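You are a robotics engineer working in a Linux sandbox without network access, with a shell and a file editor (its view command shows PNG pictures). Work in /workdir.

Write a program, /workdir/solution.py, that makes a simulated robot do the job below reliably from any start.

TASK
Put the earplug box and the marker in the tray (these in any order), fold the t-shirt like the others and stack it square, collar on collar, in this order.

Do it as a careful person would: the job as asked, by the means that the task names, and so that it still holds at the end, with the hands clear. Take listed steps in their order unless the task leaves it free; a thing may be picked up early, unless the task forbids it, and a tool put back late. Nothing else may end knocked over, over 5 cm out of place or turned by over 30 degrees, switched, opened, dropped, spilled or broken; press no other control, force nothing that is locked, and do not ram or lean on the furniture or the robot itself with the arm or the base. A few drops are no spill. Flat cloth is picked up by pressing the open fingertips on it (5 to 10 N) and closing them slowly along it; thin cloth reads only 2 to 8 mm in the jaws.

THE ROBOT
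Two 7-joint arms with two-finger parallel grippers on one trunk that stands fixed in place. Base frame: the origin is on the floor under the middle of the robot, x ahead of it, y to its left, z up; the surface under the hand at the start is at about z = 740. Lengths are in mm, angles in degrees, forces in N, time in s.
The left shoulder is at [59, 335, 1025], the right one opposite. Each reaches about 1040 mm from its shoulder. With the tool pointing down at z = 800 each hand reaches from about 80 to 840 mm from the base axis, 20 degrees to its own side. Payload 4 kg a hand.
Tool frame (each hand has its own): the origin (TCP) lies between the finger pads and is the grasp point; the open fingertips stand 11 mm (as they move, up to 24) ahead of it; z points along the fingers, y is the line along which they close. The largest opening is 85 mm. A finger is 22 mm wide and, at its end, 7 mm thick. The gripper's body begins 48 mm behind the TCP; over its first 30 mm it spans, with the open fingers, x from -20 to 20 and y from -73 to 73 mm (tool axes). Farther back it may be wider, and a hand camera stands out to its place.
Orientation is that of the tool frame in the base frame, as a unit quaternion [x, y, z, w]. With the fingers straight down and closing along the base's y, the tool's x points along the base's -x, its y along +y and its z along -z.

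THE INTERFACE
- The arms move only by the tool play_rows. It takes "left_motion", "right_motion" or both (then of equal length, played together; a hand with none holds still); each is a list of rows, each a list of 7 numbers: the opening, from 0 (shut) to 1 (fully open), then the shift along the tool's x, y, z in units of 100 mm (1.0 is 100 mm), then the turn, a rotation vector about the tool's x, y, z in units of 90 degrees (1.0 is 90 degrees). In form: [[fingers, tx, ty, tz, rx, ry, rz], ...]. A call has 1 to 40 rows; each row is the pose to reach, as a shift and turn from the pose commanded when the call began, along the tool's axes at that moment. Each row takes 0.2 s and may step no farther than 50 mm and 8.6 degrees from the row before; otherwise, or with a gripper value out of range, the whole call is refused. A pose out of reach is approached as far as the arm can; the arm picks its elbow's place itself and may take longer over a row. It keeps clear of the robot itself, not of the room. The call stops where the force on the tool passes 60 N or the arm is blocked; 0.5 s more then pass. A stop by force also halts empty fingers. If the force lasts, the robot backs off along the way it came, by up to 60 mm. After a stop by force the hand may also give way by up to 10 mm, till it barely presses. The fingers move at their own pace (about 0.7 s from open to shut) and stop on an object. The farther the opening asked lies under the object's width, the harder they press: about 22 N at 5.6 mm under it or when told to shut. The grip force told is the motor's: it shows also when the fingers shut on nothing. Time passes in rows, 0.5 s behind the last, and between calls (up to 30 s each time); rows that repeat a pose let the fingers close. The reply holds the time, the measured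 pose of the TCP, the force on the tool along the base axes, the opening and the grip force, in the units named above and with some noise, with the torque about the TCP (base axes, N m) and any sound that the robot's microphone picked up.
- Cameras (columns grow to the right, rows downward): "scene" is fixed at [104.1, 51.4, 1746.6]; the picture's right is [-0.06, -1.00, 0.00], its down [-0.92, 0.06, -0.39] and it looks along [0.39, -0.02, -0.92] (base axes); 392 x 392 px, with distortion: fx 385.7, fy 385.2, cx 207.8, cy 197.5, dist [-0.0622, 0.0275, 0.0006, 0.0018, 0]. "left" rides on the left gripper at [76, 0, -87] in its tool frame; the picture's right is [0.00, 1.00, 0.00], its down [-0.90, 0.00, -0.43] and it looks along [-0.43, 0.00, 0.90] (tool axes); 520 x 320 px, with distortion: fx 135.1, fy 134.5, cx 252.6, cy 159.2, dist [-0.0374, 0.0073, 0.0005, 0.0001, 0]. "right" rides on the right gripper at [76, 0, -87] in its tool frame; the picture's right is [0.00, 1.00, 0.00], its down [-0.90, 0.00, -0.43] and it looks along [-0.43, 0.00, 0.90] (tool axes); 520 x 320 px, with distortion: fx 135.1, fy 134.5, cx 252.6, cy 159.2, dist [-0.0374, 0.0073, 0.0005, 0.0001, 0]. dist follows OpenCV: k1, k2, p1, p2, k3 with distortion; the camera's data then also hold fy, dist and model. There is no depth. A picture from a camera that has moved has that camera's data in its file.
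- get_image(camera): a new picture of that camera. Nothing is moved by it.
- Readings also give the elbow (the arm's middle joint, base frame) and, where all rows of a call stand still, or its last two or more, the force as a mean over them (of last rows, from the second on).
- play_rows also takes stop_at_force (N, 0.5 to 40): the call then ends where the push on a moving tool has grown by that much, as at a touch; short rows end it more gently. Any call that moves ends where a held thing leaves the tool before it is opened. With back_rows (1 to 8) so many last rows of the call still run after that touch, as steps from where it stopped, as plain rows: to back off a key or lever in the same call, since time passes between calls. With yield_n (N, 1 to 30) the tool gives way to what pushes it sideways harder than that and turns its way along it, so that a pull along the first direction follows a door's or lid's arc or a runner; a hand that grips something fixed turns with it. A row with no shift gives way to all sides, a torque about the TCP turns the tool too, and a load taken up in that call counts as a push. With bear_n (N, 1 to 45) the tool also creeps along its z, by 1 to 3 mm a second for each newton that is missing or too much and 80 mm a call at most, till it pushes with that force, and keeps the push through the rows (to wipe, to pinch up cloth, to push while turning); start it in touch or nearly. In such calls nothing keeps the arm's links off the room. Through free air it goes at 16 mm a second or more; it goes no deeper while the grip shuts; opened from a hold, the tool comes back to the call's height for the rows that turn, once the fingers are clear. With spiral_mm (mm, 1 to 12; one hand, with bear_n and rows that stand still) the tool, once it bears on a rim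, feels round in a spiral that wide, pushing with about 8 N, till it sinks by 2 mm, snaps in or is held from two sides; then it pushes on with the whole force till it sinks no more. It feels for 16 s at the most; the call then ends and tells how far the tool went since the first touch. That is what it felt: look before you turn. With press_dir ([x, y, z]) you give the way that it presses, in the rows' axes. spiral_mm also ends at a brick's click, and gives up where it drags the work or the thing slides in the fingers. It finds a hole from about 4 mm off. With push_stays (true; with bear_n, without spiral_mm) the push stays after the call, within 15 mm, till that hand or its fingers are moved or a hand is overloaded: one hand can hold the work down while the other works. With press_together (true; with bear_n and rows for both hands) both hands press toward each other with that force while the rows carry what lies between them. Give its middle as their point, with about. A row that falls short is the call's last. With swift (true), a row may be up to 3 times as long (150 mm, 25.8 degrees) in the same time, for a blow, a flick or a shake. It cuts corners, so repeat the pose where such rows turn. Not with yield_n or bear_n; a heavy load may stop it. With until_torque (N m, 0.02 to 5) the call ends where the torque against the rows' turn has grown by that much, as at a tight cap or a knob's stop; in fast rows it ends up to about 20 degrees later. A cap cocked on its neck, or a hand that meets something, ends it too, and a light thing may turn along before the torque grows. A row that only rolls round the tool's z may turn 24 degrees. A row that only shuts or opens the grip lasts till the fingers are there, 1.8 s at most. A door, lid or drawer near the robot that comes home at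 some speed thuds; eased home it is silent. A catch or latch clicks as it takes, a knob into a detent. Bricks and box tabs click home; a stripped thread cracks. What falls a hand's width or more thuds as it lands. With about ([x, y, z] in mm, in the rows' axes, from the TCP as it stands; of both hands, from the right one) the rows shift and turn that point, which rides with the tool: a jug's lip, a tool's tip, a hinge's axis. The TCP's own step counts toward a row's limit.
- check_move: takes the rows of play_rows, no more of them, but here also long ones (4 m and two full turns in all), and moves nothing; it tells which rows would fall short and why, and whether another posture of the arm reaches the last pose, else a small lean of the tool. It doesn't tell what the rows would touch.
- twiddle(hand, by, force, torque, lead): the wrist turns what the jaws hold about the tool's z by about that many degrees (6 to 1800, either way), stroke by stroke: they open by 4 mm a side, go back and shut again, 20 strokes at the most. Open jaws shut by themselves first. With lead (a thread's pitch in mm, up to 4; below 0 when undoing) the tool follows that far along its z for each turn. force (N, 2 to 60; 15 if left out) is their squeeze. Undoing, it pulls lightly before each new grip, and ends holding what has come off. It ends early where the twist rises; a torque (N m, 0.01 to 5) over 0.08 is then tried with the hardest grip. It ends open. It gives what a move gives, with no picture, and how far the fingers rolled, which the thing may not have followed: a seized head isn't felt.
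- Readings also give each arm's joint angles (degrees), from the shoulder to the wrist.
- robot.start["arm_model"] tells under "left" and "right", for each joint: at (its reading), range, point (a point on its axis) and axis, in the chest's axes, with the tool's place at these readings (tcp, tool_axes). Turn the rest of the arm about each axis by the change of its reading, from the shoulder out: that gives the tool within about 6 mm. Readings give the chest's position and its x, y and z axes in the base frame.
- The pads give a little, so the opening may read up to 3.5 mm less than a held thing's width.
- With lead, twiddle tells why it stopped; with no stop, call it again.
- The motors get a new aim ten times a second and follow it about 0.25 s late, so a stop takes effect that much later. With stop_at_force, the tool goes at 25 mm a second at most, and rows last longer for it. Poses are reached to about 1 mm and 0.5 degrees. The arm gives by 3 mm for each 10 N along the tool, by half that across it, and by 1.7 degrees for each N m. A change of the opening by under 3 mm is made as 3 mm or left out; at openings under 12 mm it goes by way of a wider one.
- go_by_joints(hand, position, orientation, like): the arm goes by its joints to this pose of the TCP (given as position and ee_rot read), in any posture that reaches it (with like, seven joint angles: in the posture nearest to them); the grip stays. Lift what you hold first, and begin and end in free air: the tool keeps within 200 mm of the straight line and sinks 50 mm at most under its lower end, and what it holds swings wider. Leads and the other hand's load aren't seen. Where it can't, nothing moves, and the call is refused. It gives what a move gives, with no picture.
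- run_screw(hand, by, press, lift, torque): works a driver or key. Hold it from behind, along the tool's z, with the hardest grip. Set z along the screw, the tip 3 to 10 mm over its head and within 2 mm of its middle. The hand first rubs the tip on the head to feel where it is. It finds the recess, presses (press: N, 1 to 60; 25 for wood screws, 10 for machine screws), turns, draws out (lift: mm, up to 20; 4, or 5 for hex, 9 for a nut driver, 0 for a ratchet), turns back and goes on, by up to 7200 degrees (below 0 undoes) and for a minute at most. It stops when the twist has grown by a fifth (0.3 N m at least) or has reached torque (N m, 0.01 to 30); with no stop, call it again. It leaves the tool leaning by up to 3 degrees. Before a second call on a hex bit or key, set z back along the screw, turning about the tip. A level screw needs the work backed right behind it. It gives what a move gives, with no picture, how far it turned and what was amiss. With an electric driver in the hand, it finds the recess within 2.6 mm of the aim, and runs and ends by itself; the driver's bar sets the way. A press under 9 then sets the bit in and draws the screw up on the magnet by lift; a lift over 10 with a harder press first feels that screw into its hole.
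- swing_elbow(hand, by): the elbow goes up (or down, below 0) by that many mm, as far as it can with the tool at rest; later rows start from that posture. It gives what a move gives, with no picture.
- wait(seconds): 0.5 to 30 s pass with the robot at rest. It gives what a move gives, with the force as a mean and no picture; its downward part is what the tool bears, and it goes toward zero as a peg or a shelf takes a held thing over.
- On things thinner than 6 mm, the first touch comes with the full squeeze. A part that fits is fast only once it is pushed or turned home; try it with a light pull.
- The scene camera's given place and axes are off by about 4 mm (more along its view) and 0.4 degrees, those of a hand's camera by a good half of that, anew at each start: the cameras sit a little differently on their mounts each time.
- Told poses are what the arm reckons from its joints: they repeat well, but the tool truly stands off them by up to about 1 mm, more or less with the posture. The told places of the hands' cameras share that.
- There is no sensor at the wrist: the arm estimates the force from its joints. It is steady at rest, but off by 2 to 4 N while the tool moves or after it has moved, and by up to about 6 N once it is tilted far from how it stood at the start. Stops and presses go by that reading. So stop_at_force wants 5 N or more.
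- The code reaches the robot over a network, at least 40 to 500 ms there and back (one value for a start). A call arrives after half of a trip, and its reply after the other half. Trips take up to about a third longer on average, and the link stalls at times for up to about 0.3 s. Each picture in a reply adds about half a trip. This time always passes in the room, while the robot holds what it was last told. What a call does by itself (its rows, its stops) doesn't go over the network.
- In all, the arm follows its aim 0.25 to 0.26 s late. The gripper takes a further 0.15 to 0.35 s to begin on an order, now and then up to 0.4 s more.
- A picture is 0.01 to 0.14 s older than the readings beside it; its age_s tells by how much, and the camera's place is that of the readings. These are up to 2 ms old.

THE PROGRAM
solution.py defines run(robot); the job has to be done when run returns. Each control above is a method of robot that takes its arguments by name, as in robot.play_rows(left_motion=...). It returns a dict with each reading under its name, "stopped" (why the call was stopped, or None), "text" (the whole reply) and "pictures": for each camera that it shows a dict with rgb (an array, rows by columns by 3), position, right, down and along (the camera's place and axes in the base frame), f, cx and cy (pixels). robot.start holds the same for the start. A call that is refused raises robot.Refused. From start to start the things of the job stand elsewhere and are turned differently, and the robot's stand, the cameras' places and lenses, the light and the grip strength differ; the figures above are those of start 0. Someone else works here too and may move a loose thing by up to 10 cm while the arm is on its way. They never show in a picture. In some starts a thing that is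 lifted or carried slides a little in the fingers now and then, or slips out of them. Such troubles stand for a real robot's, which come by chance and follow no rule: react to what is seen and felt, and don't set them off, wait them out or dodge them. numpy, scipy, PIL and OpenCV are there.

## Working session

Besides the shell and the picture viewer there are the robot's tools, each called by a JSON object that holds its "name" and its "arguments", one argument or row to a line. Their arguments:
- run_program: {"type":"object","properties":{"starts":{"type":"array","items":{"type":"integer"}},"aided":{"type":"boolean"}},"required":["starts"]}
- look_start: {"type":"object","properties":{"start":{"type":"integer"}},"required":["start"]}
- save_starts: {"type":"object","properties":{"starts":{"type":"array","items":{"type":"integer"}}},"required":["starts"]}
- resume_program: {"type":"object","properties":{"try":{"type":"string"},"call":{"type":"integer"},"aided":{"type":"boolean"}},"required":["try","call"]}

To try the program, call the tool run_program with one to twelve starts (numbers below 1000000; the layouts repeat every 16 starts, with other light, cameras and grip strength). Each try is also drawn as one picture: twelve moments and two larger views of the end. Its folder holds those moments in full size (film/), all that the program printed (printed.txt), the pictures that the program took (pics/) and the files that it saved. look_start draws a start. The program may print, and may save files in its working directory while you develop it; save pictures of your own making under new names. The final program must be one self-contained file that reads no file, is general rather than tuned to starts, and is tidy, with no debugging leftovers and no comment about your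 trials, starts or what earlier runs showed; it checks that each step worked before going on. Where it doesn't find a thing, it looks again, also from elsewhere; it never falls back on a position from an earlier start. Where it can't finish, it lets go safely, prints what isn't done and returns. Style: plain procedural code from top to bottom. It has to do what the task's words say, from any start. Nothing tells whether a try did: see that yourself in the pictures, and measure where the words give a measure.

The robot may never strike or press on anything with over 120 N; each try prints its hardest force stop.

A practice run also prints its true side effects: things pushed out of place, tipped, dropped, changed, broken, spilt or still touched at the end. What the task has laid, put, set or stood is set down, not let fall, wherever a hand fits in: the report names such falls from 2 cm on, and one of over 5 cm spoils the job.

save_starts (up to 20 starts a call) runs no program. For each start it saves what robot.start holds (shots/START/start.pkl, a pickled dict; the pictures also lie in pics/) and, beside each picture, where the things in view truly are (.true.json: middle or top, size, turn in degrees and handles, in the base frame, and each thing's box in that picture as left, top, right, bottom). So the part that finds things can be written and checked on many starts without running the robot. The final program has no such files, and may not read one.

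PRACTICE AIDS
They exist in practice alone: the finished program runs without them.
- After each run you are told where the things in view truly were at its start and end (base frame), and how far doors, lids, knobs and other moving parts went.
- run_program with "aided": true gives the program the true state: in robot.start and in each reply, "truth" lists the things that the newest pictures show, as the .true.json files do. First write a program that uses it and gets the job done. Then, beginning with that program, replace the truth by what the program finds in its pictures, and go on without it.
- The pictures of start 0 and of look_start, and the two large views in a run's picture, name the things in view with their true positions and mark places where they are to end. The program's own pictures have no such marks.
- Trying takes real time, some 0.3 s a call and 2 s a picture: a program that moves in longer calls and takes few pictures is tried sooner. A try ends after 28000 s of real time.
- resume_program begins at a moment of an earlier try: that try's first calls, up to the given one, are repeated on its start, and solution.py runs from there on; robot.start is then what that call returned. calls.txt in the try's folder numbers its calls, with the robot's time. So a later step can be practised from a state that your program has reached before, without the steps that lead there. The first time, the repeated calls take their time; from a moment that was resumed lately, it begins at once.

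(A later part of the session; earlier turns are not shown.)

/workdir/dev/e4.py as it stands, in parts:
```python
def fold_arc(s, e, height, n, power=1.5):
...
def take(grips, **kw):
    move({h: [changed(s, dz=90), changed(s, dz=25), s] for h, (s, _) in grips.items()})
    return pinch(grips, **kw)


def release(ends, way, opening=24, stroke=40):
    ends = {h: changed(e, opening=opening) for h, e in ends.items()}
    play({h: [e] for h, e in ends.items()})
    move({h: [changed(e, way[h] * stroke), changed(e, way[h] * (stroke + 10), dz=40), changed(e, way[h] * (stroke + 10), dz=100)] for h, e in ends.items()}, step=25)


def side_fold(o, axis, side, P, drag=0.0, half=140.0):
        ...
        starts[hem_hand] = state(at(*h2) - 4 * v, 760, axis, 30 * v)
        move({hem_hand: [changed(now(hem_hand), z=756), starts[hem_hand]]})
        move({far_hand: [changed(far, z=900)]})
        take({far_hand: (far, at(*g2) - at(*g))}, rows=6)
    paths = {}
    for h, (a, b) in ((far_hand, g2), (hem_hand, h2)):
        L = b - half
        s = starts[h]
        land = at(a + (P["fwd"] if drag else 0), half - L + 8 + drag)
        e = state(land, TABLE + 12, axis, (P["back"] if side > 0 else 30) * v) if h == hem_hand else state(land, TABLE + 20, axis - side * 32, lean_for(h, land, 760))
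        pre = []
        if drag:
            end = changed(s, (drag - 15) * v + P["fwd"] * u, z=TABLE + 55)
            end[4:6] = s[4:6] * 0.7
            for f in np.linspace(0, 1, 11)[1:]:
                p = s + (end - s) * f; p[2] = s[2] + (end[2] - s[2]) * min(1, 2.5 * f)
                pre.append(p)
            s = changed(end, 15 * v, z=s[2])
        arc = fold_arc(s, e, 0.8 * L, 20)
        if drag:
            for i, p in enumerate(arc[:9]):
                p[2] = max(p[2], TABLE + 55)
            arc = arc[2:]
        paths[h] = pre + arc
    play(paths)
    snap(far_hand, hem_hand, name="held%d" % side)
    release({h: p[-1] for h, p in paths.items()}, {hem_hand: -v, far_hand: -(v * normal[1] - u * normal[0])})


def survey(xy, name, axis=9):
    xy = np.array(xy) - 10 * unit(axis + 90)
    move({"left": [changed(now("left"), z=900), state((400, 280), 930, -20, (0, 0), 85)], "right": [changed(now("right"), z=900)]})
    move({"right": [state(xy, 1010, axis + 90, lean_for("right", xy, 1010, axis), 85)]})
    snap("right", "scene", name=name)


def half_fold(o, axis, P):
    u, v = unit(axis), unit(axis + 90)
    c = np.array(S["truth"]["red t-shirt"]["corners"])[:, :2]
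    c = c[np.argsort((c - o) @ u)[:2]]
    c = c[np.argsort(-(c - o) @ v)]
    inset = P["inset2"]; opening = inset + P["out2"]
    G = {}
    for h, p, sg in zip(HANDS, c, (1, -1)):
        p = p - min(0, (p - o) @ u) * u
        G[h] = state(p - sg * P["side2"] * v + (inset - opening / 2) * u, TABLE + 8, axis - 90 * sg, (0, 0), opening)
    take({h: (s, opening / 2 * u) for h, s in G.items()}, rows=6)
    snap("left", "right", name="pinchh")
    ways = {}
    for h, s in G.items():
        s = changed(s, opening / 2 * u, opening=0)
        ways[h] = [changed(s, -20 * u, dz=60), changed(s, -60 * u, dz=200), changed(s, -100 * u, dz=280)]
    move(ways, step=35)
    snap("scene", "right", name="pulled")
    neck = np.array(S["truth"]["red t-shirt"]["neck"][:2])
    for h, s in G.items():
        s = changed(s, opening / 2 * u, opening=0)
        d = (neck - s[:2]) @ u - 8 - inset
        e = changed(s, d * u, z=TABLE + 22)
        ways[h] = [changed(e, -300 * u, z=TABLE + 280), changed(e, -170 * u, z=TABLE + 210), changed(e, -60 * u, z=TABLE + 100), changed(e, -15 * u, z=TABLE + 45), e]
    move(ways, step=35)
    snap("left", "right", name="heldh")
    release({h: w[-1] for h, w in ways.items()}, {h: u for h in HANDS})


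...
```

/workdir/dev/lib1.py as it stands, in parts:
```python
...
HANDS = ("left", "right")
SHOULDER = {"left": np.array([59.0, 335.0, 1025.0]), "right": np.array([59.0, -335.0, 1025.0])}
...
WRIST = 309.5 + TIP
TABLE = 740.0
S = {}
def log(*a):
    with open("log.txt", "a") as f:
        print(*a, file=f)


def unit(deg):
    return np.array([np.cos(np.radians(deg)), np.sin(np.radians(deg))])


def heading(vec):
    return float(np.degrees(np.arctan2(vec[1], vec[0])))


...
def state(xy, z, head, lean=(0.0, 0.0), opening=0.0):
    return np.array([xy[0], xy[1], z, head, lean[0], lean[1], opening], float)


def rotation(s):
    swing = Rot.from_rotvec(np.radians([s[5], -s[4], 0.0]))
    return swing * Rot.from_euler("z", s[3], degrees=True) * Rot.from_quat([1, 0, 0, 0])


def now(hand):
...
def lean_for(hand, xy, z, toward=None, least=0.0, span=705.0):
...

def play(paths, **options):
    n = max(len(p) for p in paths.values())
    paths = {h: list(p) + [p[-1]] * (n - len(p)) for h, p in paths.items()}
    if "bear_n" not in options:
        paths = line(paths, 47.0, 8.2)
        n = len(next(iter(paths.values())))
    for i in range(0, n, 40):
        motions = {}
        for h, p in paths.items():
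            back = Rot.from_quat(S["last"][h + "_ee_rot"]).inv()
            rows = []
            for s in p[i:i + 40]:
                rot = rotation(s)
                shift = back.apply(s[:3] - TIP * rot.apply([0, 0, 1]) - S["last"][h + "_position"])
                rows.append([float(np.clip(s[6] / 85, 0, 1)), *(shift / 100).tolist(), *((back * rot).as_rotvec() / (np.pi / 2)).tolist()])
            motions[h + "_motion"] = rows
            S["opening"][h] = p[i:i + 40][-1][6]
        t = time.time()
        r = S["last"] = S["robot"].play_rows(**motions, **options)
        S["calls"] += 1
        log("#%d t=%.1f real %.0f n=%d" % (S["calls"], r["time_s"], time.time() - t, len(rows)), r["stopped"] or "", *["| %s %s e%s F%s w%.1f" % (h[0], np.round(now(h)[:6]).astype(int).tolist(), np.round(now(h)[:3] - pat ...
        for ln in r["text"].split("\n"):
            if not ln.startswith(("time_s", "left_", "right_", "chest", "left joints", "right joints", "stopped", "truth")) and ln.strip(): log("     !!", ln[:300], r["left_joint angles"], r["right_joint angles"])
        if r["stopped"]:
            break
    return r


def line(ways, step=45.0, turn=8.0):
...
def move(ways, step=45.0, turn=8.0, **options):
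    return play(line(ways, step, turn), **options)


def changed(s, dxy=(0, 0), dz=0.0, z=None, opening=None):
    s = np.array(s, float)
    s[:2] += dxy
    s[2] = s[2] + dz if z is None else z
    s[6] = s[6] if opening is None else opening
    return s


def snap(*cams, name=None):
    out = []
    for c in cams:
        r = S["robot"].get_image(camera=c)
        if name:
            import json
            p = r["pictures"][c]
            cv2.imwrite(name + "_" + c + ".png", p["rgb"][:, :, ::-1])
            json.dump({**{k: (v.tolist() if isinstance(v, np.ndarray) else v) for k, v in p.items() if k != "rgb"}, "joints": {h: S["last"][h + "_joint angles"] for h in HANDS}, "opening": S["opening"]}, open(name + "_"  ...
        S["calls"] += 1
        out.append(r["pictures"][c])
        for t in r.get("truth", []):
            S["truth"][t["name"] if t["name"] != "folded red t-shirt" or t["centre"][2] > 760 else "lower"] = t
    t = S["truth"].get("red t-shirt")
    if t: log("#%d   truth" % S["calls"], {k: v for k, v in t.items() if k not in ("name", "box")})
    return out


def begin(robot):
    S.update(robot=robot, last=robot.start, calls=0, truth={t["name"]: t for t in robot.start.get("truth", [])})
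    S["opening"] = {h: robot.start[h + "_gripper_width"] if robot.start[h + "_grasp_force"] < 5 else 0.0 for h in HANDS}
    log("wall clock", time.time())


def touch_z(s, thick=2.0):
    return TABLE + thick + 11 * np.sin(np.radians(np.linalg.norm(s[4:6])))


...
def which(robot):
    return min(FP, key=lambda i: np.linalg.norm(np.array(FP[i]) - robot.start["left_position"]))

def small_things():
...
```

View /tmp/s.png

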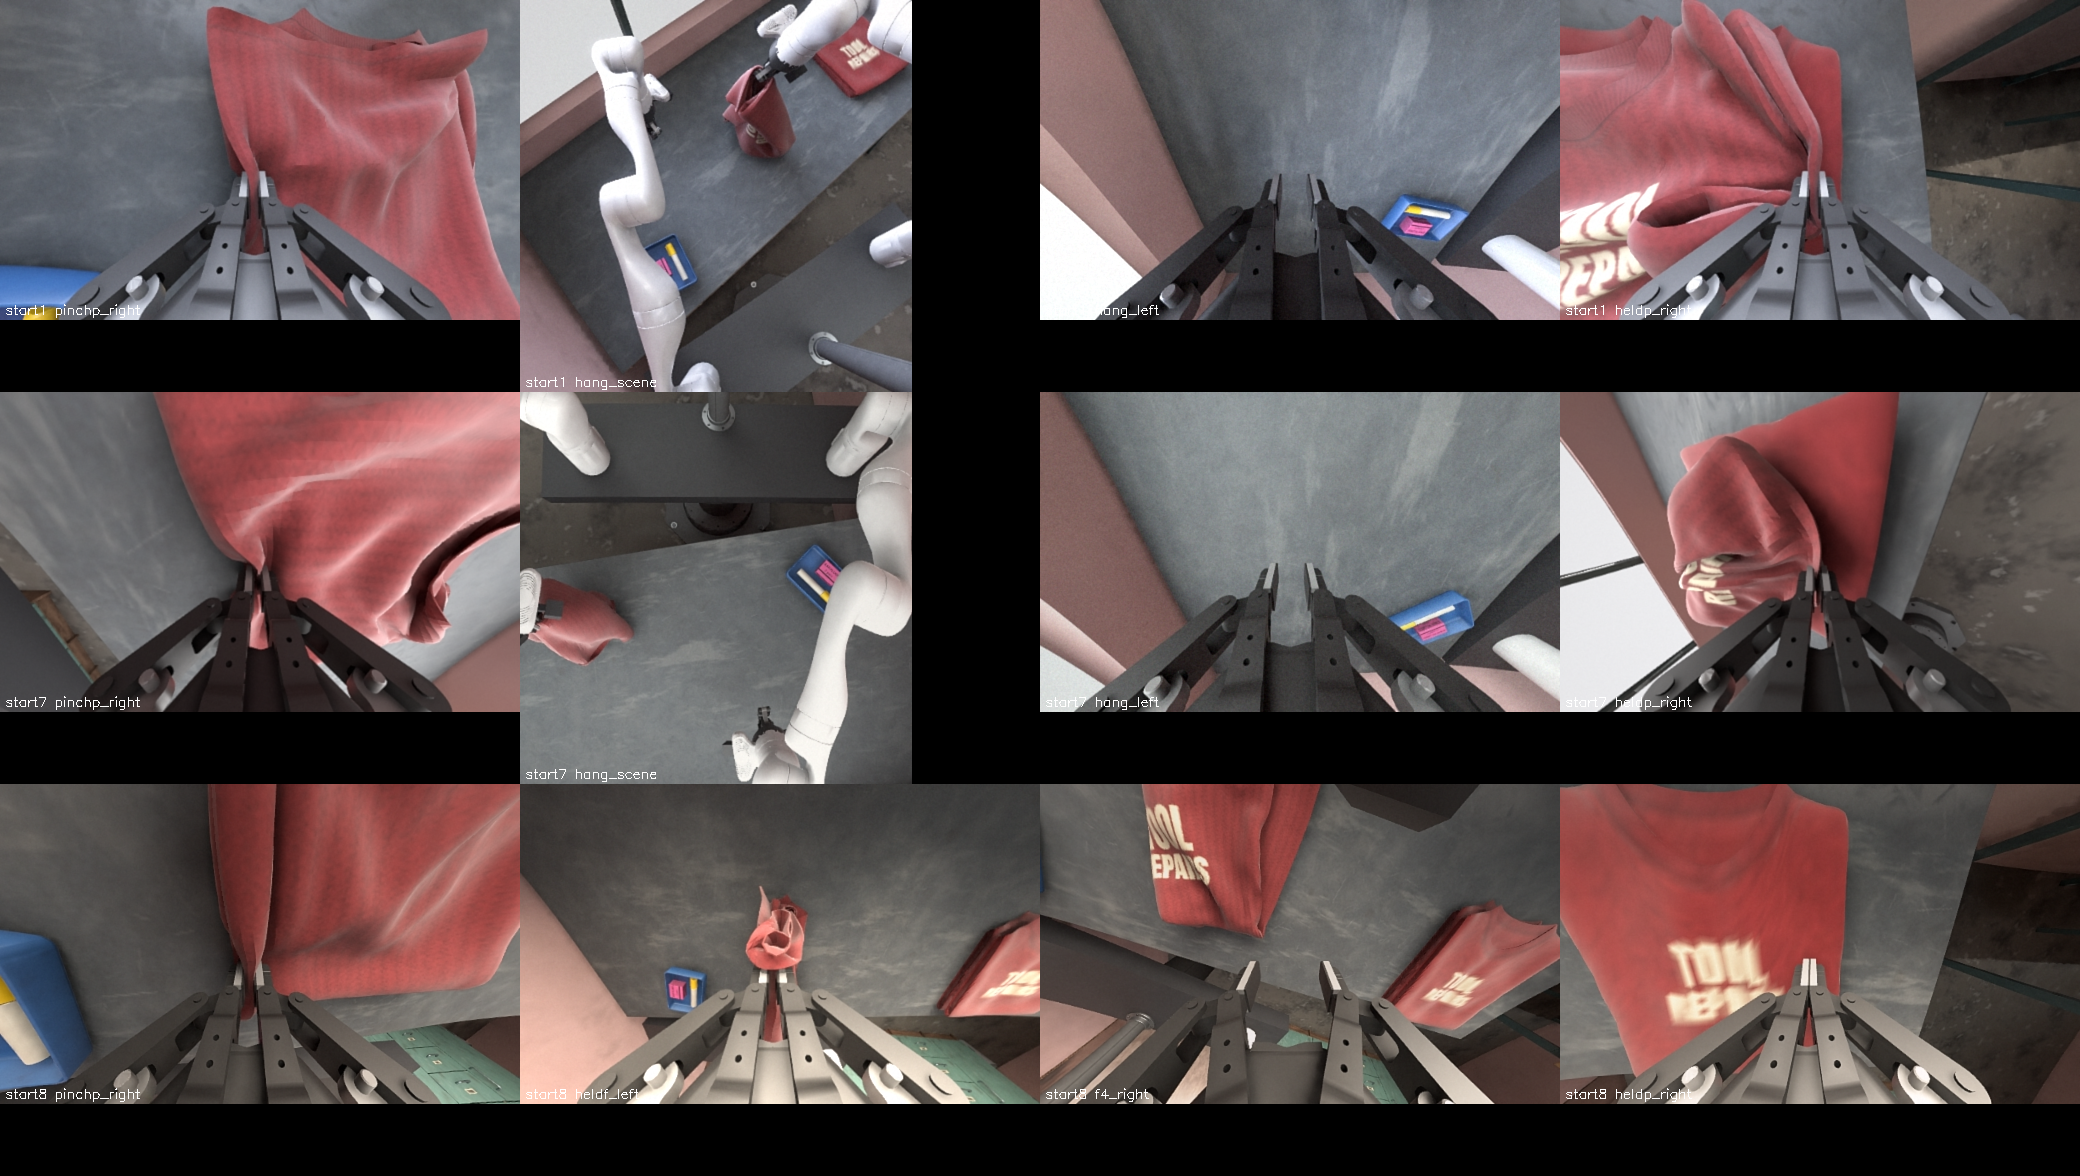

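```bash
cd /workdir; cat dev/fake.py; python3 - <<'E'
s=open('dev/lib1.py').read()
s=s.replace('''def play(paths, **options):
    n = max(len(p) for p in paths.values())
    paths = {h: list(p) + [p[-1]] * (n - len(p)) for h, p in paths.items()}
''','''def in_reach(hand, s):
    s = np.array(s, float)
    out = unit(heading(s[:2] - SHOULDER[hand][:2]))
    while np.linalg.norm(s[4:6]) < 80:
        z = rotation(s).apply([0, 0, 1])
        arm = s[:3] - WRIST * z - SHOULDER[hand]
        d = np.linalg.norm(arm)
        if d <= 724:
            arm = arm / d
            down = arm[2] * arm - [0, 0, 1]
            c = min(1.0, (314.4 ** 2 + d * d - 420.8 ** 2) / (2 * 314.4 * d))
            forearm = c * arm + np.sqrt(1 - c * c) * down / np.linalg.norm(down)
            if forearm @ z > np.cos(np.radians(102)):
                break
        s[4:6] += 0.5 * out
    return s


def play(paths, **options):
    n = max(len(p) for p in paths.values())
    paths = {h: list(p) + [p[-1]] * (n - len(p)) for h, p in paths.items()}
    if "bear_n" not in options:
        paths = {h: [in_reach(h, s) for s in p] for h, p in line(paths, 47.0, 8.2).items()}
''')
s=s.replace('''        if r["stopped"]:
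            break
    return r
''','''        if r["stopped"] or "out of reach" in r["text"]:
            S["trouble"] = S.get("trouble", 0) + 1
            break
    return r
''')
s=s.replace('''if t: log("#%d   truth" % S["calls"], {k: v for k, v in t.items() if k not in ("name", "box")})''','''if t: log("#%d   %s" % (S["calls"], name), np.round(t["corners"])[:, :2].astype(int).tolist(), "top", t["top_z"], "open", t["lies_open"], "neck", t["neck"])''')
open('dev/lib2.py','w').write(s)
e=open('dev/e4.py').read()
head=e[:e.index('def half_fold')]
head=head.replace('''land = at(a + (P["fwd"] if drag else 0), half - L + 8 + drag)''','''land = at(a + (P["fwd"] if drag else 0), half - L + (P["hem_in"] if h == hem_hand else P["cuff_in"]) + drag)''')
head=head.replace('''    snap(far_hand, hem_hand, name="held%d" % side)\n''','')
head=head.replace('''    move({"left": [changed(now("left"), z=900), state((400, 280), 930, -20, (0, 0), 85)], "right": [changed(now("right"), z=900)]})''','''    move({"left": [changed(now("left"), z=max(860, now("left")[2])), state((400, 280), 930, -20, (0, 0), 85)], "right": [changed(now("right"), z=900)]})''')
head=head.replace('snap("right", "scene", name=name)','snap("right", name=name)')
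open('dev/folds2.py','w').write(head)
E
cat > dev/e5.py <<'E'

def half_fold(o, axis, P):
    u, v = unit(axis), unit(axis + 90)
    c = np.array(S["truth"]["red t-shirt"]["corners"])[:, :2]
    c = c[np.argsort((c - o) @ u)[:2]]
    c = c[np.argsort(-(c - o) @ v)]
    inset = P["inset2"]; opening = inset + P["out2"]
    G = {}
    for h, p, sg in zip(HANDS, c, (1, -1)):
        p = p - min(0, (p - o) @ u) * u
        G[h] = state(p - sg * P["side2"] * v + (inset - opening / 2) * u, TABLE + 8, axis - 90, (0, 0), opening)
    take({h: (s, opening / 2 * u) for h, s in G.items()}, rows=6)
    ways = {}
    for (h, s), sg in zip(G.items(), (1, -1)):
        s = G[h] = changed(s, opening / 2 * u + sg * P["spread"] * v, opening=0)
        s[4:6] = -8 * sg * v
        ways[h] = [changed(s, -20 * u, dz=60), changed(s, -60 * u, dz=200), changed(s, -100 * u, dz=280)]
    move(ways, step=35)
    snap("right", name="pulled")
    neck = np.array(S["truth"]["red t-shirt"]["neck"][:2])
    side = (neck - (G["left"][:2] + G["right"][:2]) / 2) @ v
    for h, s in G.items():
        d = (neck - s[:2]) @ u - 8 - inset
        e = changed(s, d * u + side * v, z=TABLE + 20)
        e[4:6] *= 0.5
        ways[h] = [changed(e, -300 * u, z=TABLE + 280), changed(e, -170 * u, z=TABLE + 210), changed(e, -60 * u, z=TABLE + 100), changed(e, -15 * u, z=TABLE + 45), e]
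    move(ways, step=35)
    release({h: w[-1] for h, w in ways.items()}, {h: u for h in HANDS})


def packet(axis):
    c = np.array(S["truth"]["red t-shirt"]["corners"])[:, :2]
    u, v = unit(axis), unit(axis + 90)
    c = c[np.argsort(c @ u)]
    near, far = c[:2][np.argsort(-c[:2] @ v)], c[2:][np.argsort(-c[2:] @ v)]
    return near[0], near[1], far[0], far[1]


def pile():
    t = S["truth"]["folded red t-shirt"]
    pa = t["yaw"] + 90
    return np.array(t["centre"][:2]), pa, unit(pa), unit(pa + 90)


def edge_grip(edge, inward, head, lean=(0, 0), inset=42, out=8, floor=TABLE):
    s = state(edge + (inset - out) / 2 * inward, 0, head, np.array(lean) + 7 * inward, inset + out)
    s[2] = touch_z(s, 6) + 6 + floor - TABLE
    return s, (inset + out) / 2 * inward


def pile_look(name):
    pc, pa, pu, pv = pile()
    xy = pc + 70 * pv - 20 * pu
    move({"right": [changed(now("right"), z=900), state(xy, 1000, pa + 90, (0, 0), 85)]})
    snap("right", name=name)


def flip(axis, P):
    nl, nr, fl, fr = packet(axis)
    ax = heading(fl - nl)
    u, v = unit(ax), unit(ax + 90)
    W = (nl + fl - nr - fr) @ v / 2
    G = {"left": edge_grip(nl + 35 * u, -v, ax), "right": edge_grip(fl - P["fu"] * u, -v, ax, 10 * u)}
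    move({"left": [changed(G["left"][0], 100 * v, z=880)], "right": [changed(G["right"][0], z=900)]})
    take(G, rows=8, force=8)
    L = W - 42
    ways = {}
    for h, (s, sh) in G.items():
        s = changed(s, sh + (3 if h == "right" else -3) * u, opening=0); s[4:6] -= 7 * -v
        e = changed(s, -P["travel"] * L * v, z=TABLE + 22)
        e[4:6] = lean_for(h, e[:2], 760, least=20) if h == "left" else 10 * u + 10 * v
        if P["high"] > 1:
            ways[h] = [changed(s, -20 * v, dz=60), changed(s, -60 * v, dz=L * 0.8), changed(s, -30 * v, z=TABLE + L + 15), changed(s, -60 * v, z=TABLE + L - 20), (changed(s, -50 * v, z=TABLE + L) + e) / 2, e]
        else:
            ways[h] = fold_arc(s, e, P["high"] * L, 24)
    move(ways, step=35)
    snap("right", name="heldf")
    release({h: w[-1] for h, w in ways.items()}, {h: -v for h in HANDS}, 30, 50)
    survey((ways["left"][-1][:2] + ways["right"][-1][:2]) / 2 + 100 * v, "f4")


def drag(edge, ax, to, ax2, lift, floor0, floor1, name, inset=38):
    """one hand takes the right edge at a point and brings that point to another"""
    u, v = unit(ax), unit(ax + 90)
    pc, pa, pu, pv = pile()
    s, sh = edge_grip(edge, v, ax, lean_for("right", edge, floor0, ax, span=715), inset, floor=floor0)
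    move({"right": [changed(s, z=880)]})
    take({"right": (s, sh)}, rows=7, force=8)
    s = changed(s, sh, opening=0); s[4:6] -= 7 * v
    land = to + inset * unit(ax2 + 90)
    e = state(land, floor1 + 18, ax2, lean_for("right", land, floor1 + 18, ax2, span=715))
    way = []
    for f in np.linspace(0, 1, max(4, int(np.linalg.norm(e[:2] - s[:2]) / 20)))[1:]:
        p = s + (e - s) * f
        gap = (p[:2] - pc) @ pv - 143
        if floor1 > floor0:
            p[2] = np.interp(gap, [-190, -70, 10, 110], [floor1 + 20, TABLE + lift, TABLE + lift, TABLE + 22])
        else:
            p[2] = floor0 + 22
        way.append(p)
    half = len(way) * 2 // 3
    move({"right": way[:half]})
    snap("right", name=name + "mid")
    move({"right": way[half:] + [e]})
    snap("right", name=name + "held")
    release({"right": e}, {"right": -unit(ax2 + 90)}, 28, 45)
    pile_look(name)


def mid_drag(axis, P, name="end", floor=TABLE):
    nl, nr, fl, fr = packet(axis)
    pc, pa, pu, pv = pile()
    drag((nr + fr) / 2 + 8 * unit(axis), heading(fr - nr), pc - 143 * pv, pa, P["lift"], floor, 779, name)


def corners(axis, P):
    pc, pa, pu, pv = pile()
    nl, nr, fl, fr = packet(axis)
    drag((nr + fr) / 2 + 8 * unit(axis), heading(fr - nr), pc + 185 * pv, pa, 0, TABLE, TABLE, "c0")
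    for k, sg in enumerate((P["first"], -P["first"])):
        nl, nr, fl, fr = packet(axis)
        ax = heading(fr - nr)
        p = fr - 40 * unit(ax) if sg > 0 else nr + 40 * unit(ax)
        drag(p, ax, pc + (143 - P["onto"]) * pv + (sg * 135 - 8) * pu, pa, P["lift"], TABLE, 779, "c%d" % (k + 1))
    mid_drag(axis, P, floor=779)


def push_pile(axis, P):
    pc, pa, pu, pv = pile()
    xy = pc - 185 * pv
    s = state(xy, 750, pa - 90, lean_for("right", xy, 750, pa), 85)
    s[2] += 45 * np.sin(np.radians(np.linalg.norm(s[4:6])))
    s = state(xy, 748, pa, lean_for("right", xy, 750, pa), 0)
    move({"right": [changed(s, z=880), s]})
    move({"right": [changed(s, 70 * pv)]}, step=10, stop_at_force=15)
    snap("right", name="pushed")
    log(S["truth"]["folded red t-shirt"], S["truth"].get("lower"))
    move({"right": [changed(now("right"), -20 * pv)]})
    pile_look("end")


BASE = dict(inset=33, out=4, cuff=45, hem_u=20, back=0, fwd=8, out2=2, inset2=36, side2=24, spread=4, hem_in=18, cuff_in=0, fu=40, travel=2.1, high=0.8, lift=65, how=mid_drag, flip=True, first=1, onto=60)
VARIANTS = {1: {}, 3: dict(flip=False), 4: dict(flip=False, lift=110), 5: dict(high=0.5, travel=2.2, lift=90), 7: dict(flip=False, how=corners, lift=80), 8: dict(how=corners, lift=80, high=0.95, travel=2.0),
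            9: dict(flip=False, how=corners, first=-1, lift=80, onto=90), 10: dict(high=1.1, travel=1.3, how=push_pile), 11: dict(high=1.1, travel=1.5, lift=55), 12: dict(high=0.65, how=corners, first=-1, lift=95)}


def run(robot):
    try:
        main(robot)
    except Exception:
        import traceback
        log(traceback.format_exc())
        print("crash")


def main(robot):
    begin(robot)
    P = {**BASE, **VARIANTS[which(robot)]}
    log(P)
    c = np.array(S["truth"]["red t-shirt"]["own_corners"])[:, :2]
    o = (c[0] + c[1]) / 2
    axis = heading(c[1] - c[0]) - 90
    small_things()
    move({"right": [state((520, -480), 1030, 130, (0, 0), 85), state((560, -560), 1030, 90, (10, -10), 85)]})
    snap("right", name="pile")
    move({"right": [state((400, -200), 900, 9, (0, 0), 85)], "left": [state((600, 200), 900, 20, (0, 0), 85)]})
    side_fold(o, axis, 1, P, drag=200)
    survey(o + 350 * unit(axis) + 130 * unit(axis + 90), "f1")
    c = np.array(S["truth"]["red t-shirt"]["own_corners"])[:, :2]
    axis2 = heading(c[3] - c[0]) + np.degrees(np.arctan2(362 - 249, 549))
    o2 = c[0] + 249 * unit(axis2 + 90)
    log("frame", axis, axis2, o, o2, (o2 - o) @ unit(axis), (o2 - o) @ unit(axis + 90))
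    move({"right": [state((620, -620), 920, -20, (15, -10), 85)], "left": [state((380, -50), 880, 0, (0, 0), 85)]})
    side_fold(o2, axis2, -1, P)
    survey(o2 + 350 * unit(axis2), "f2")
    half_fold(o2, axis2, P)
    survey(o2 + 250 * unit(axis2), "f3")
    if P["flip"]:
        flip(axis2, P)
    P["how"](axis2, P)
    log("wall clock", time.time())
E
cat dev/lib2.py dev/folds2.py dev/e5.py > solution.py; python3 dev/fake.py 1 8 10 2>&1 | tail
```

```text
"""kinematics-free stand-in: checks row limits and runs through the code"""
import sys,pickle,json,runpy,numpy as np,os
from scipy.spatial.transform import Rotation as Rot
class Refused(Exception): pass
class Fake:
    Refused=Refused
    def __init__(s,i):
        s.start=pickle.load(open(f'/workdir/shots/{i}/start.pkl','rb'))
        s.truth=json.load(open(f'/workdir/shots/{i}/pics/000_right.true.json'))['things']+[{'name': 'folded red t-shirt', 'centre': [709.0, -737.0, 769.0],'yaw':-88}]
        s.start['truth']=s.truth; s.r=dict(s.start); s.r['text']=''
    def play_rows(s,**k):
        s.r=dict(s.r)
        for h in ('left','right'):
            if h+'_motion' not in k: continue
            m=np.array(k[h+'_motion']); assert len(m)<=40
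            q=np.vstack([np.zeros(7),m]); R=Rot.from_rotvec(q[:,4:]*np.pi/2)
            assert np.linalg.norm(np.diff(q[:,1:4],axis=0),axis=1).max()<=.5,'step'
            assert np.degrees((R[:-1].inv()*R[1:]).magnitude()).max()<=8.6,'turn'
            R0=Rot.from_quat(s.r[h+'_ee_rot'])
            s.r[h+'_position']=(s.r[h+'_position']+R0.apply(m[-1,1:4]*100)).tolist(); s.r[h+'_ee_rot']=(R0*R[-1]).as_quat().tolist()
            s.r[h+'_gripper_width']=max(3,m[-1,0]*85)
        s.r['time_s']+=.2*len(m)+.7
        return s.r
    def get_image(s,camera): return s.r
os.makedirs('/tmp/fake',exist_ok=True); os.chdir('/tmp/fake')
for i in sys.argv[1:]:
    if os.path.exists('log.txt'): os.remove('log.txt')
    f=Fake(int(i)); runpy.run_path('/workdir/solution.py')['run'](f); print(i,f.r['time_s'],open('log.txt').read()[-400:] if 'Traceback' in open('log.txt').read() else '')
1 174.60000000000002 
8 226.2000000000001 
10 162.80000000000007 
```

{"name": "run_program", "arguments": {
  "starts": [1,3,4,5,7,8,9,10,11,12],
  "aided": true
}}

```text
start 1: the program ran to its end; ended at 181 s after 65 calls; force stops 0; side effects: none; picture: runs/007_start1/film.png
truly, at the start (base frame, mm): earplug box middle [321.0, 70.0, 751.0], turned -39.0 degrees; tray inside top [381.0, 245.0, 744.0], turned -95.0 degrees; marker middle [447.0, 79.0, 749.0], turned 16.0 degrees; red t-shirt middle [694.0, -223.0, 742.0], its own corners (two of the hem, then the upper outer ends) [[370.0, -526.0, 742.0], [292.0, -35.0, 742.0], [817.0, 163.0, 741.0], [930.0, -552.0, 741.0]], the middle of its top edge [1003.0, -174.0, 742.0], 100% lying open; tray middle [381.0, 245.0, 755.0], turned -95.0 degrees
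truly, at the end (base frame, mm): earplug box middle [383.0, 271.0, 755.0], turned -5.0 degrees; tray inside top [381.0, 245.0, 744.0], turned -95.0 degrees; marker middle [380.0, 223.0, 753.0], turned -5.0 degrees; red t-shirt middle [690.0, -726.0, 792.0], its own corners (two of the hem, then the upper outer ends) [[853.0, -612.0, 794.0], [837.0, -769.0, 796.0], [735.0, -696.0, 800.0], [746.0, -763.0, 791.0]], the middle of its top edge [849.0, -716.0, 786.0], 26% lying open; tray middle [381.0, 245.0, 755.0], turned -95.0 degrees; folded red t-shirt middle [711.0, -742.0, 769.0], turned -88.0 degrees; folded red t-shirt middle [716.0, -732.0, 750.0], turned -91.0 degrees

start 3: the program ran to its end; ended at 137 s after 55 calls; force stops 0; side effects: none; picture: runs/007_start3/film.png
truly, at the start (base frame, mm): earplug box middle [377.0, 118.0, 751.0], turned -53.0 degrees; tray inside top [415.0, 249.0, 744.0], turned -74.0 degrees; marker middle [510.0, 136.0, 749.0], turned -3.0 degrees; red t-shirt middle [694.0, -223.0, 742.0], its own corners (two of the hem, then the upper outer ends) [[370.0, -526.0, 742.0], [292.0, -35.0, 742.0], [817.0, 163.0, 741.0], [930.0, -552.0, 741.0]], the middle of its top edge [1003.0, -174.0, 742.0], 100% lying open; tray middle [415.0, 249.0, 755.0], turned -74.0 degrees
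truly, at the end (base frame, mm): earplug box middle [407.0, 273.0, 755.0], turned 16.0 degrees; tray inside top [415.0, 249.0, 744.0], turned -74.0 degrees; marker middle [423.0, 227.0, 753.0], turned 16.0 degrees; red t-shirt middle [671.0, -711.0, 791.0], its own corners (two of the hem, then the upper outer ends) [[824.0, -781.0, 781.0], [821.0, -655.0, 783.0], [702.0, -700.0, 795.0], [693.0, -681.0, 808.0]], the middle of its top edge [832.0, -702.0, 788.0], 26% lying open; tray middle [415.0, 249.0, 755.0], turned -74.0 degrees; folded red t-shirt middle [673.0, -733.0, 769.0], turned -82.0 degrees; folded red t-shirt middle [679.0, -727.0, 750.0], turned -85.0 degrees

start 4: the program ran to its end; ended at 137 s after 55 calls; force stops 0; side effects: none; picture: runs/007_start4/film.png
truly, at the start (base frame, mm): earplug box middle [444.0, 25.0, 751.0], turned -87.0 degrees; tray inside top [465.0, 273.0, 744.0], turned -63.0 degrees; marker middle [548.0, 89.0, 749.0], turned -6.0 degrees; red t-shirt middle [694.0, -223.0, 742.0], its own corners (two of the hem, then the upper outer ends) [[370.0, -526.0, 742.0], [292.0, -34.0, 742.0], [816.0, 163.0, 741.0], [931.0, -551.0, 741.0]], the middle of its top edge [1003.0, -173.0, 742.0], 100% lying open; tray middle [465.0, 273.0, 755.0], turned -63.0 degrees
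truly, at the end (base frame, mm): earplug box middle [453.0, 297.0, 755.0], turned 28.0 degrees; tray inside top [465.0, 273.0, 744.0], turned -63.0 degrees; marker middle [476.0, 254.0, 753.0], turned 27.0 degrees; red t-shirt middle [634.0, -692.0, 793.0], its own corners (two of the hem, then the upper outer ends) [[770.0, -729.0, 791.0], [801.0, -627.0, 784.0], [670.0, -758.0, 785.0], [676.0, -646.0, 788.0]], the middle of its top edge [791.0, -677.0, 786.0], 24% lying open; tray middle [465.0, 273.0, 755.0], turned -63.0 degrees; folded red t-shirt middle [650.0, -715.0, 769.0], turned -89.0 degrees; folded red t-shirt middle [656.0, -709.0, 750.0], turned -92.0 degrees

start 5: the program ran to its end; ended at 167 s after 65 calls; force stops 0; side effects: none; picture: runs/007_start5/film.png
truly, at the start (base frame, mm): earplug box middle [333.0, 60.0, 751.0], turned -85.0 degrees; tray inside top [381.0, 263.0, 744.0], turned -70.0 degrees; marker middle [452.0, 113.0, 749.0], turned -32.0 degrees; red t-shirt middle [694.0, -223.0, 742.0], its own corners (two of the hem, then the upper outer ends) [[370.0, -526.0, 742.0], [292.0, -34.0, 742.0], [816.0, 163.0, 741.0], [931.0, -551.0, 741.0]], the middle of its top edge [1003.0, -173.0, 742.0], 100% lying open; tray middle [381.0, 263.0, 755.0], turned -70.0 degrees
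truly, at the end (base frame, mm): earplug box middle [372.0, 288.0, 755.0], turned 20.0 degrees; tray inside top [381.0, 263.0, 744.0], turned -70.0 degrees; marker middle [387.0, 242.0, 753.0], turned -160.0 degrees; red t-shirt middle [624.0, -711.0, 795.0], its own corners (two of the hem, then the upper outer ends) [[793.0, -637.0, 778.0], [761.0, -785.0, 797.0], [669.0, -700.0, 800.0], [645.0, -741.0, 785.0]], the middle of its top edge [777.0, -719.0, 781.0], 24% lying open; tray middle [381.0, 263.0, 755.0], turned -70.0 degrees; folded red t-shirt middle [617.0, -736.0, 769.0], turned -85.0 degrees; folded red t-shirt middle [623.0, -730.0, 750.0], turned -88.0 degrees

start 7: the program ran to its end; ended at 189 s after 88 calls; force stops 0; side effects: none; picture: runs/007_start7/film.png
truly, at the start (base frame, mm): earplug box middle [453.0, 65.0, 751.0], turned -32.0 degrees; tray inside top [383.0, 264.0, 744.0], turned -44.0 degrees; marker middle [583.0, 92.0, 749.0], turned 21.0 degrees; red t-shirt middle [694.0, -223.0, 742.0], its own corners (two of the hem, then the upper outer ends) [[370.0, -526.0, 742.0], [292.0, -35.0, 742.0], [817.0, 163.0, 741.0], [930.0, -552.0, 741.0]], the middle of its top edge [1003.0, -174.0, 742.0], 100% lying open; tray middle [383.0, 264.0, 755.0], turned -44.0 degrees
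truly, at the end (base frame, mm): earplug box middle [364.0, 282.0, 755.0], turned 47.0 degrees; tray inside top [383.0, 264.0, 744.0], turned -44.0 degrees; marker middle [399.0, 250.0, 753.0], turned 46.0 degrees; red t-shirt middle [607.0, -594.0, 784.0], its own corners (two of the hem, then the upper outer ends) [[715.0, -737.0, 781.0], [735.0, -536.0, 758.0], [633.0, -538.0, 747.0], [596.0, -512.0, 760.0]], the middle of its top edge [740.0, -475.0, 742.0], 28% lying open; tray middle [383.0, 264.0, 755.0], turned -44.0 degrees; folded red t-shirt middle [611.0, -709.0, 769.0], turned -85.0 degrees; folded red t-shirt middle [618.0, -705.0, 750.0], turned -87.0 degrees

start 8: the program ran to its end; ended at 233 s after 98 calls; force stops 0; side effects: none; picture: runs/007_start8/film.png
truly, at the start (base frame, mm): earplug box middle [340.0, 40.0, 751.0], turned -85.0 degrees; tray inside top [385.0, 252.0, 744.0], turned -96.0 degrees; marker middle [449.0, 105.0, 749.0], turned -28.0 degrees; red t-shirt middle [694.0, -223.0, 742.0], its own corners (two of the hem, then the upper outer ends) [[370.0, -526.0, 742.0], [292.0, -35.0, 742.0], [817.0, 163.0, 741.0], [930.0, -552.0, 741.0]], the middle of its top edge [1003.0, -174.0, 742.0], 100% lying open; tray middle [385.0, 252.0, 755.0], turned -96.0 degrees
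truly, at the end (base frame, mm): earplug box middle [388.0, 278.0, 755.0], turned -5.0 degrees; tray inside top [385.0, 252.0, 744.0], turned -96.0 degrees; marker middle [382.0, 231.0, 753.0], turned -6.0 degrees; red t-shirt middle [565.0, -628.0, 778.0], its own corners (two of the hem, then the upper outer ends) [[588.0, -358.0, 744.0], [665.0, -539.0, 764.0], [650.0, -683.0, 781.0], [555.0, -537.0, 746.0]], the middle of its top edge [735.0, -664.0, 781.0], 34% lying open; tray middle [385.0, 252.0, 755.0], turned -96.0 degrees; folded red t-shirt middle [615.0, -728.0, 769.0], turned -76.0 degrees; folded red t-shirt middle [619.0, -721.0, 750.0], turned -79.0 degrees

start 9: the program ran to its end; ended at 211 s after 88 calls; force stops 0; side effects: none; picture: runs/007_start9/film.png
truly, at the start (base frame, mm): earplug box middle [378.0, 101.0, 751.0], turned -36.0 degrees; tray inside top [384.0, 252.0, 744.0], turned -62.0 degrees; marker middle [540.0, 83.0, 749.0], turned 28.0 degrees; red t-shirt middle [694.0, -223.0, 742.0], its own corners (two of the hem, then the upper outer ends) [[370.0, -526.0, 742.0], [292.0, -35.0, 742.0], [817.0, 163.0, 741.0], [930.0, -552.0, 741.0]], the middle of its top edge [1003.0, -174.0, 742.0], 100% lying open; tray middle [384.0, 252.0, 755.0], turned -62.0 degrees
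truly, at the end (base frame, mm): earplug box middle [373.0, 276.0, 755.0], turned 28.0 degrees; tray inside top [384.0, 252.0, 744.0], turned -62.0 degrees; marker middle [394.0, 232.0, 753.0], turned 28.0 degrees; red t-shirt middle [568.0, -578.0, 778.0], its own corners (two of the hem, then the upper outer ends) [[749.0, -713.0, 781.0], [677.0, -463.0, 751.0], [574.0, -520.0, 767.0], [536.0, -465.0, 758.0]], the middle of its top edge [640.0, -408.0, 742.0], 31% lying open; tray middle [384.0, 252.0, 755.0], turned -62.0 degrees; folded red t-shirt middle [608.0, -702.0, 769.0], turned -81.0 degrees; folded red t-shirt middle [613.0, -696.0, 750.0], turned -83.0 degrees

start 10: the program ran to its end; ended at 154 s after 60 calls; force stops 0; side effects: none; picture: runs/007_start10/film.png
truly, at the start (base frame, mm): earplug box middle [388.0, 90.0, 751.0], turned -55.0 degrees; tray inside top [401.0, 279.0, 744.0], turned -112.0 degrees; marker middle [602.0, 123.0, 749.0], turned -6.0 degrees; red t-shirt middle [694.0, -223.0, 742.0], its own corners (two of the hem, then the upper outer ends) [[370.0, -526.0, 742.0], [292.0, -34.0, 742.0], [816.0, 163.0, 741.0], [931.0, -551.0, 741.0]], the middle of its top edge [1003.0, -173.0, 742.0], 100% lying open; tray middle [401.0, 279.0, 755.0], turned -112.0 degrees
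truly, at the end (base frame, mm): earplug box middle [410.0, 303.0, 755.0], turned -21.0 degrees; tray inside top [401.0, 279.0, 744.0], turned -112.0 degrees; marker middle [392.0, 259.0, 753.0], turned -22.0 degrees; red t-shirt middle [572.0, -136.0, 760.0], its own corners (two of the hem, then the upper outer ends) [[740.0, -75.0, 749.0], [716.0, -71.0, 764.0], [610.0, -114.0, 746.0], [599.0, -88.0, 779.0]], the middle of its top edge [717.0, -18.0, 742.0], 16% lying open; tray middle [401.0, 279.0, 755.0], turned -112.0 degrees; folded red t-shirt middle [622.0, -664.0, 769.0], turned -87.0 degrees; folded red t-shirt middle [629.0, -666.0, 750.0], turned -90.0 degrees

start 11: the program ran to its end; ended at 165 s after 65 calls; force stops 0; side effects: none; picture: runs/007_start11/film.png
truly, at the start (base frame, mm): earplug box middle [385.0, 140.0, 751.0], turned -76.0 degrees; tray inside top [433.0, 269.0, 744.0], turned -68.0 degrees; marker middle [485.0, 64.0, 749.0], turned -8.0 degrees; red t-shirt middle [694.0, -223.0, 742.0], its own corners (two of the hem, then the upper outer ends) [[370.0, -526.0, 742.0], [292.0, -35.0, 742.0], [817.0, 163.0, 741.0], [930.0, -552.0, 741.0]], the middle of its top edge [1003.0, -174.0, 742.0], 100% lying open; tray middle [433.0, 269.0, 755.0], turned -68.0 degrees
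truly, at the end (base frame, mm): earplug box middle [383.0, 142.0, 751.0], turned -76.0 degrees; tray inside top [377.0, 369.0, 744.0], turned -23.0 degrees; marker middle [443.0, 247.0, 749.0], turned 22.0 degrees; red t-shirt middle [704.0, -740.0, 788.0], its own corners (two of the hem, then the upper outer ends) [[857.0, -804.0, 780.0], [857.0, -685.0, 781.0], [733.0, -769.0, 796.0], [746.0, -688.0, 796.0]], the middle of its top edge [872.0, -733.0, 787.0], 25% lying open; tray middle [377.0, 369.0, 755.0], turned -23.0 degrees; folded red t-shirt middle [712.0, -822.0, 768.0], turned -80.0 degrees; folded red t-shirt middle [701.0, -744.0, 749.0], turned -84.0 degrees

start 12: the program ran to its end; ended at 212 s after 98 calls; force stops 0; side effects: none; picture: runs/007_start12/film.png
truly, at the start (base frame, mm): earplug box middle [346.0, 16.0, 751.0], turned -36.0 degrees; tray inside top [421.0, 264.0, 744.0], turned -73.0 degrees; marker middle [546.0, 116.0, 749.0], turned 9.0 degrees; red t-shirt middle [694.0, -223.0, 742.0], its own corners (two of the hem, then the upper outer ends) [[370.0, -526.0, 742.0], [292.0, -34.0, 742.0], [816.0, 163.0, 741.0], [931.0, -551.0, 741.0]], the middle of its top edge [1003.0, -173.0, 742.0], 100% lying open; tray middle [421.0, 264.0, 755.0], turned -73.0 degrees
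truly, at the end (base frame, mm): earplug box middle [414.0, 289.0, 755.0], turned 17.0 degrees; tray inside top [421.0, 264.0, 744.0], turned -73.0 degrees; marker middle [426.0, 243.0, 753.0], turned 17.0 degrees; red t-shirt middle [618.0, -615.0, 780.0], its own corners (two of the hem, then the upper outer ends) [[681.0, -364.0, 745.0], [703.0, -498.0, 750.0], [684.0, -670.0, 783.0], [598.0, -544.0, 745.0]], the middle of its top edge [784.0, -665.0, 781.0], 30% lying open; tray middle [421.0, 264.0, 755.0], turned -73.0 degrees; folded red t-shirt middle [647.0, -736.0, 769.0], turned -84.0 degrees; folded red t-shirt middle [653.0, -729.0, 750.0], turned -86.0 degrees
```

```bash
cd /workdir; grep -c '!!' runs/007_*/log.txt | tr '\n' ' '; grep -h '!!' runs/007_*/log.txt | cut -c1-200 | head; python3 dev/show.py 007_start1 4 box=330,950,-1000,-380,1.6 z=785 $(for s in 1 3 4 5 11 7 9 12; do echo run=007_start$s o:end_right; done) box=300,920,-520,100,1.6 z=750 $(for s in 1 5 8 12 10 11; do echo run=007_start$s o:f4_right; done) run=007_start1 o:f3_right run=007_start3 o:f3_right
```

```text
runs/007_start1/log.txt:0 runs/007_start10/log.txt:1 runs/007_start11/log.txt:2 runs/007_start12/log.txt:0 runs/007_start3/log.txt:0 runs/007_start4/log.txt:0 runs/007_start5/log.txt:0 runs/007_start7/log.txt:0 runs/007_start8/log.txt:0 runs/007_start9/log.txt:0      !! left hand out of reach, approached as far as the arm can: row 5 (row 5: the arm would meet the other arm; short by 29.0 mm and 0.0 degrees) [39.3, 37.3, -6.5, 81.9, 4.4, 61.3, -56.5] [19.3, 59
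     !! left hand out of reach, approached as far as the arm can: row 3 (row 3: the arm would meet the other arm; short by 24.0 mm and 0.0 degrees) [31.6, 28.3, -0.8, 104.6, -7.0, 42.8, -35.2] [35.5, 
     !! left hand out of reach, approached as far as the arm can: row 5 (row 5: the arm would meet the other arm; short by 6.0 mm and 0.0 degrees) [20.0, 41.9, -43.8, 79.4, 29.5, 69.9, -74.1] [21.8, 5
```

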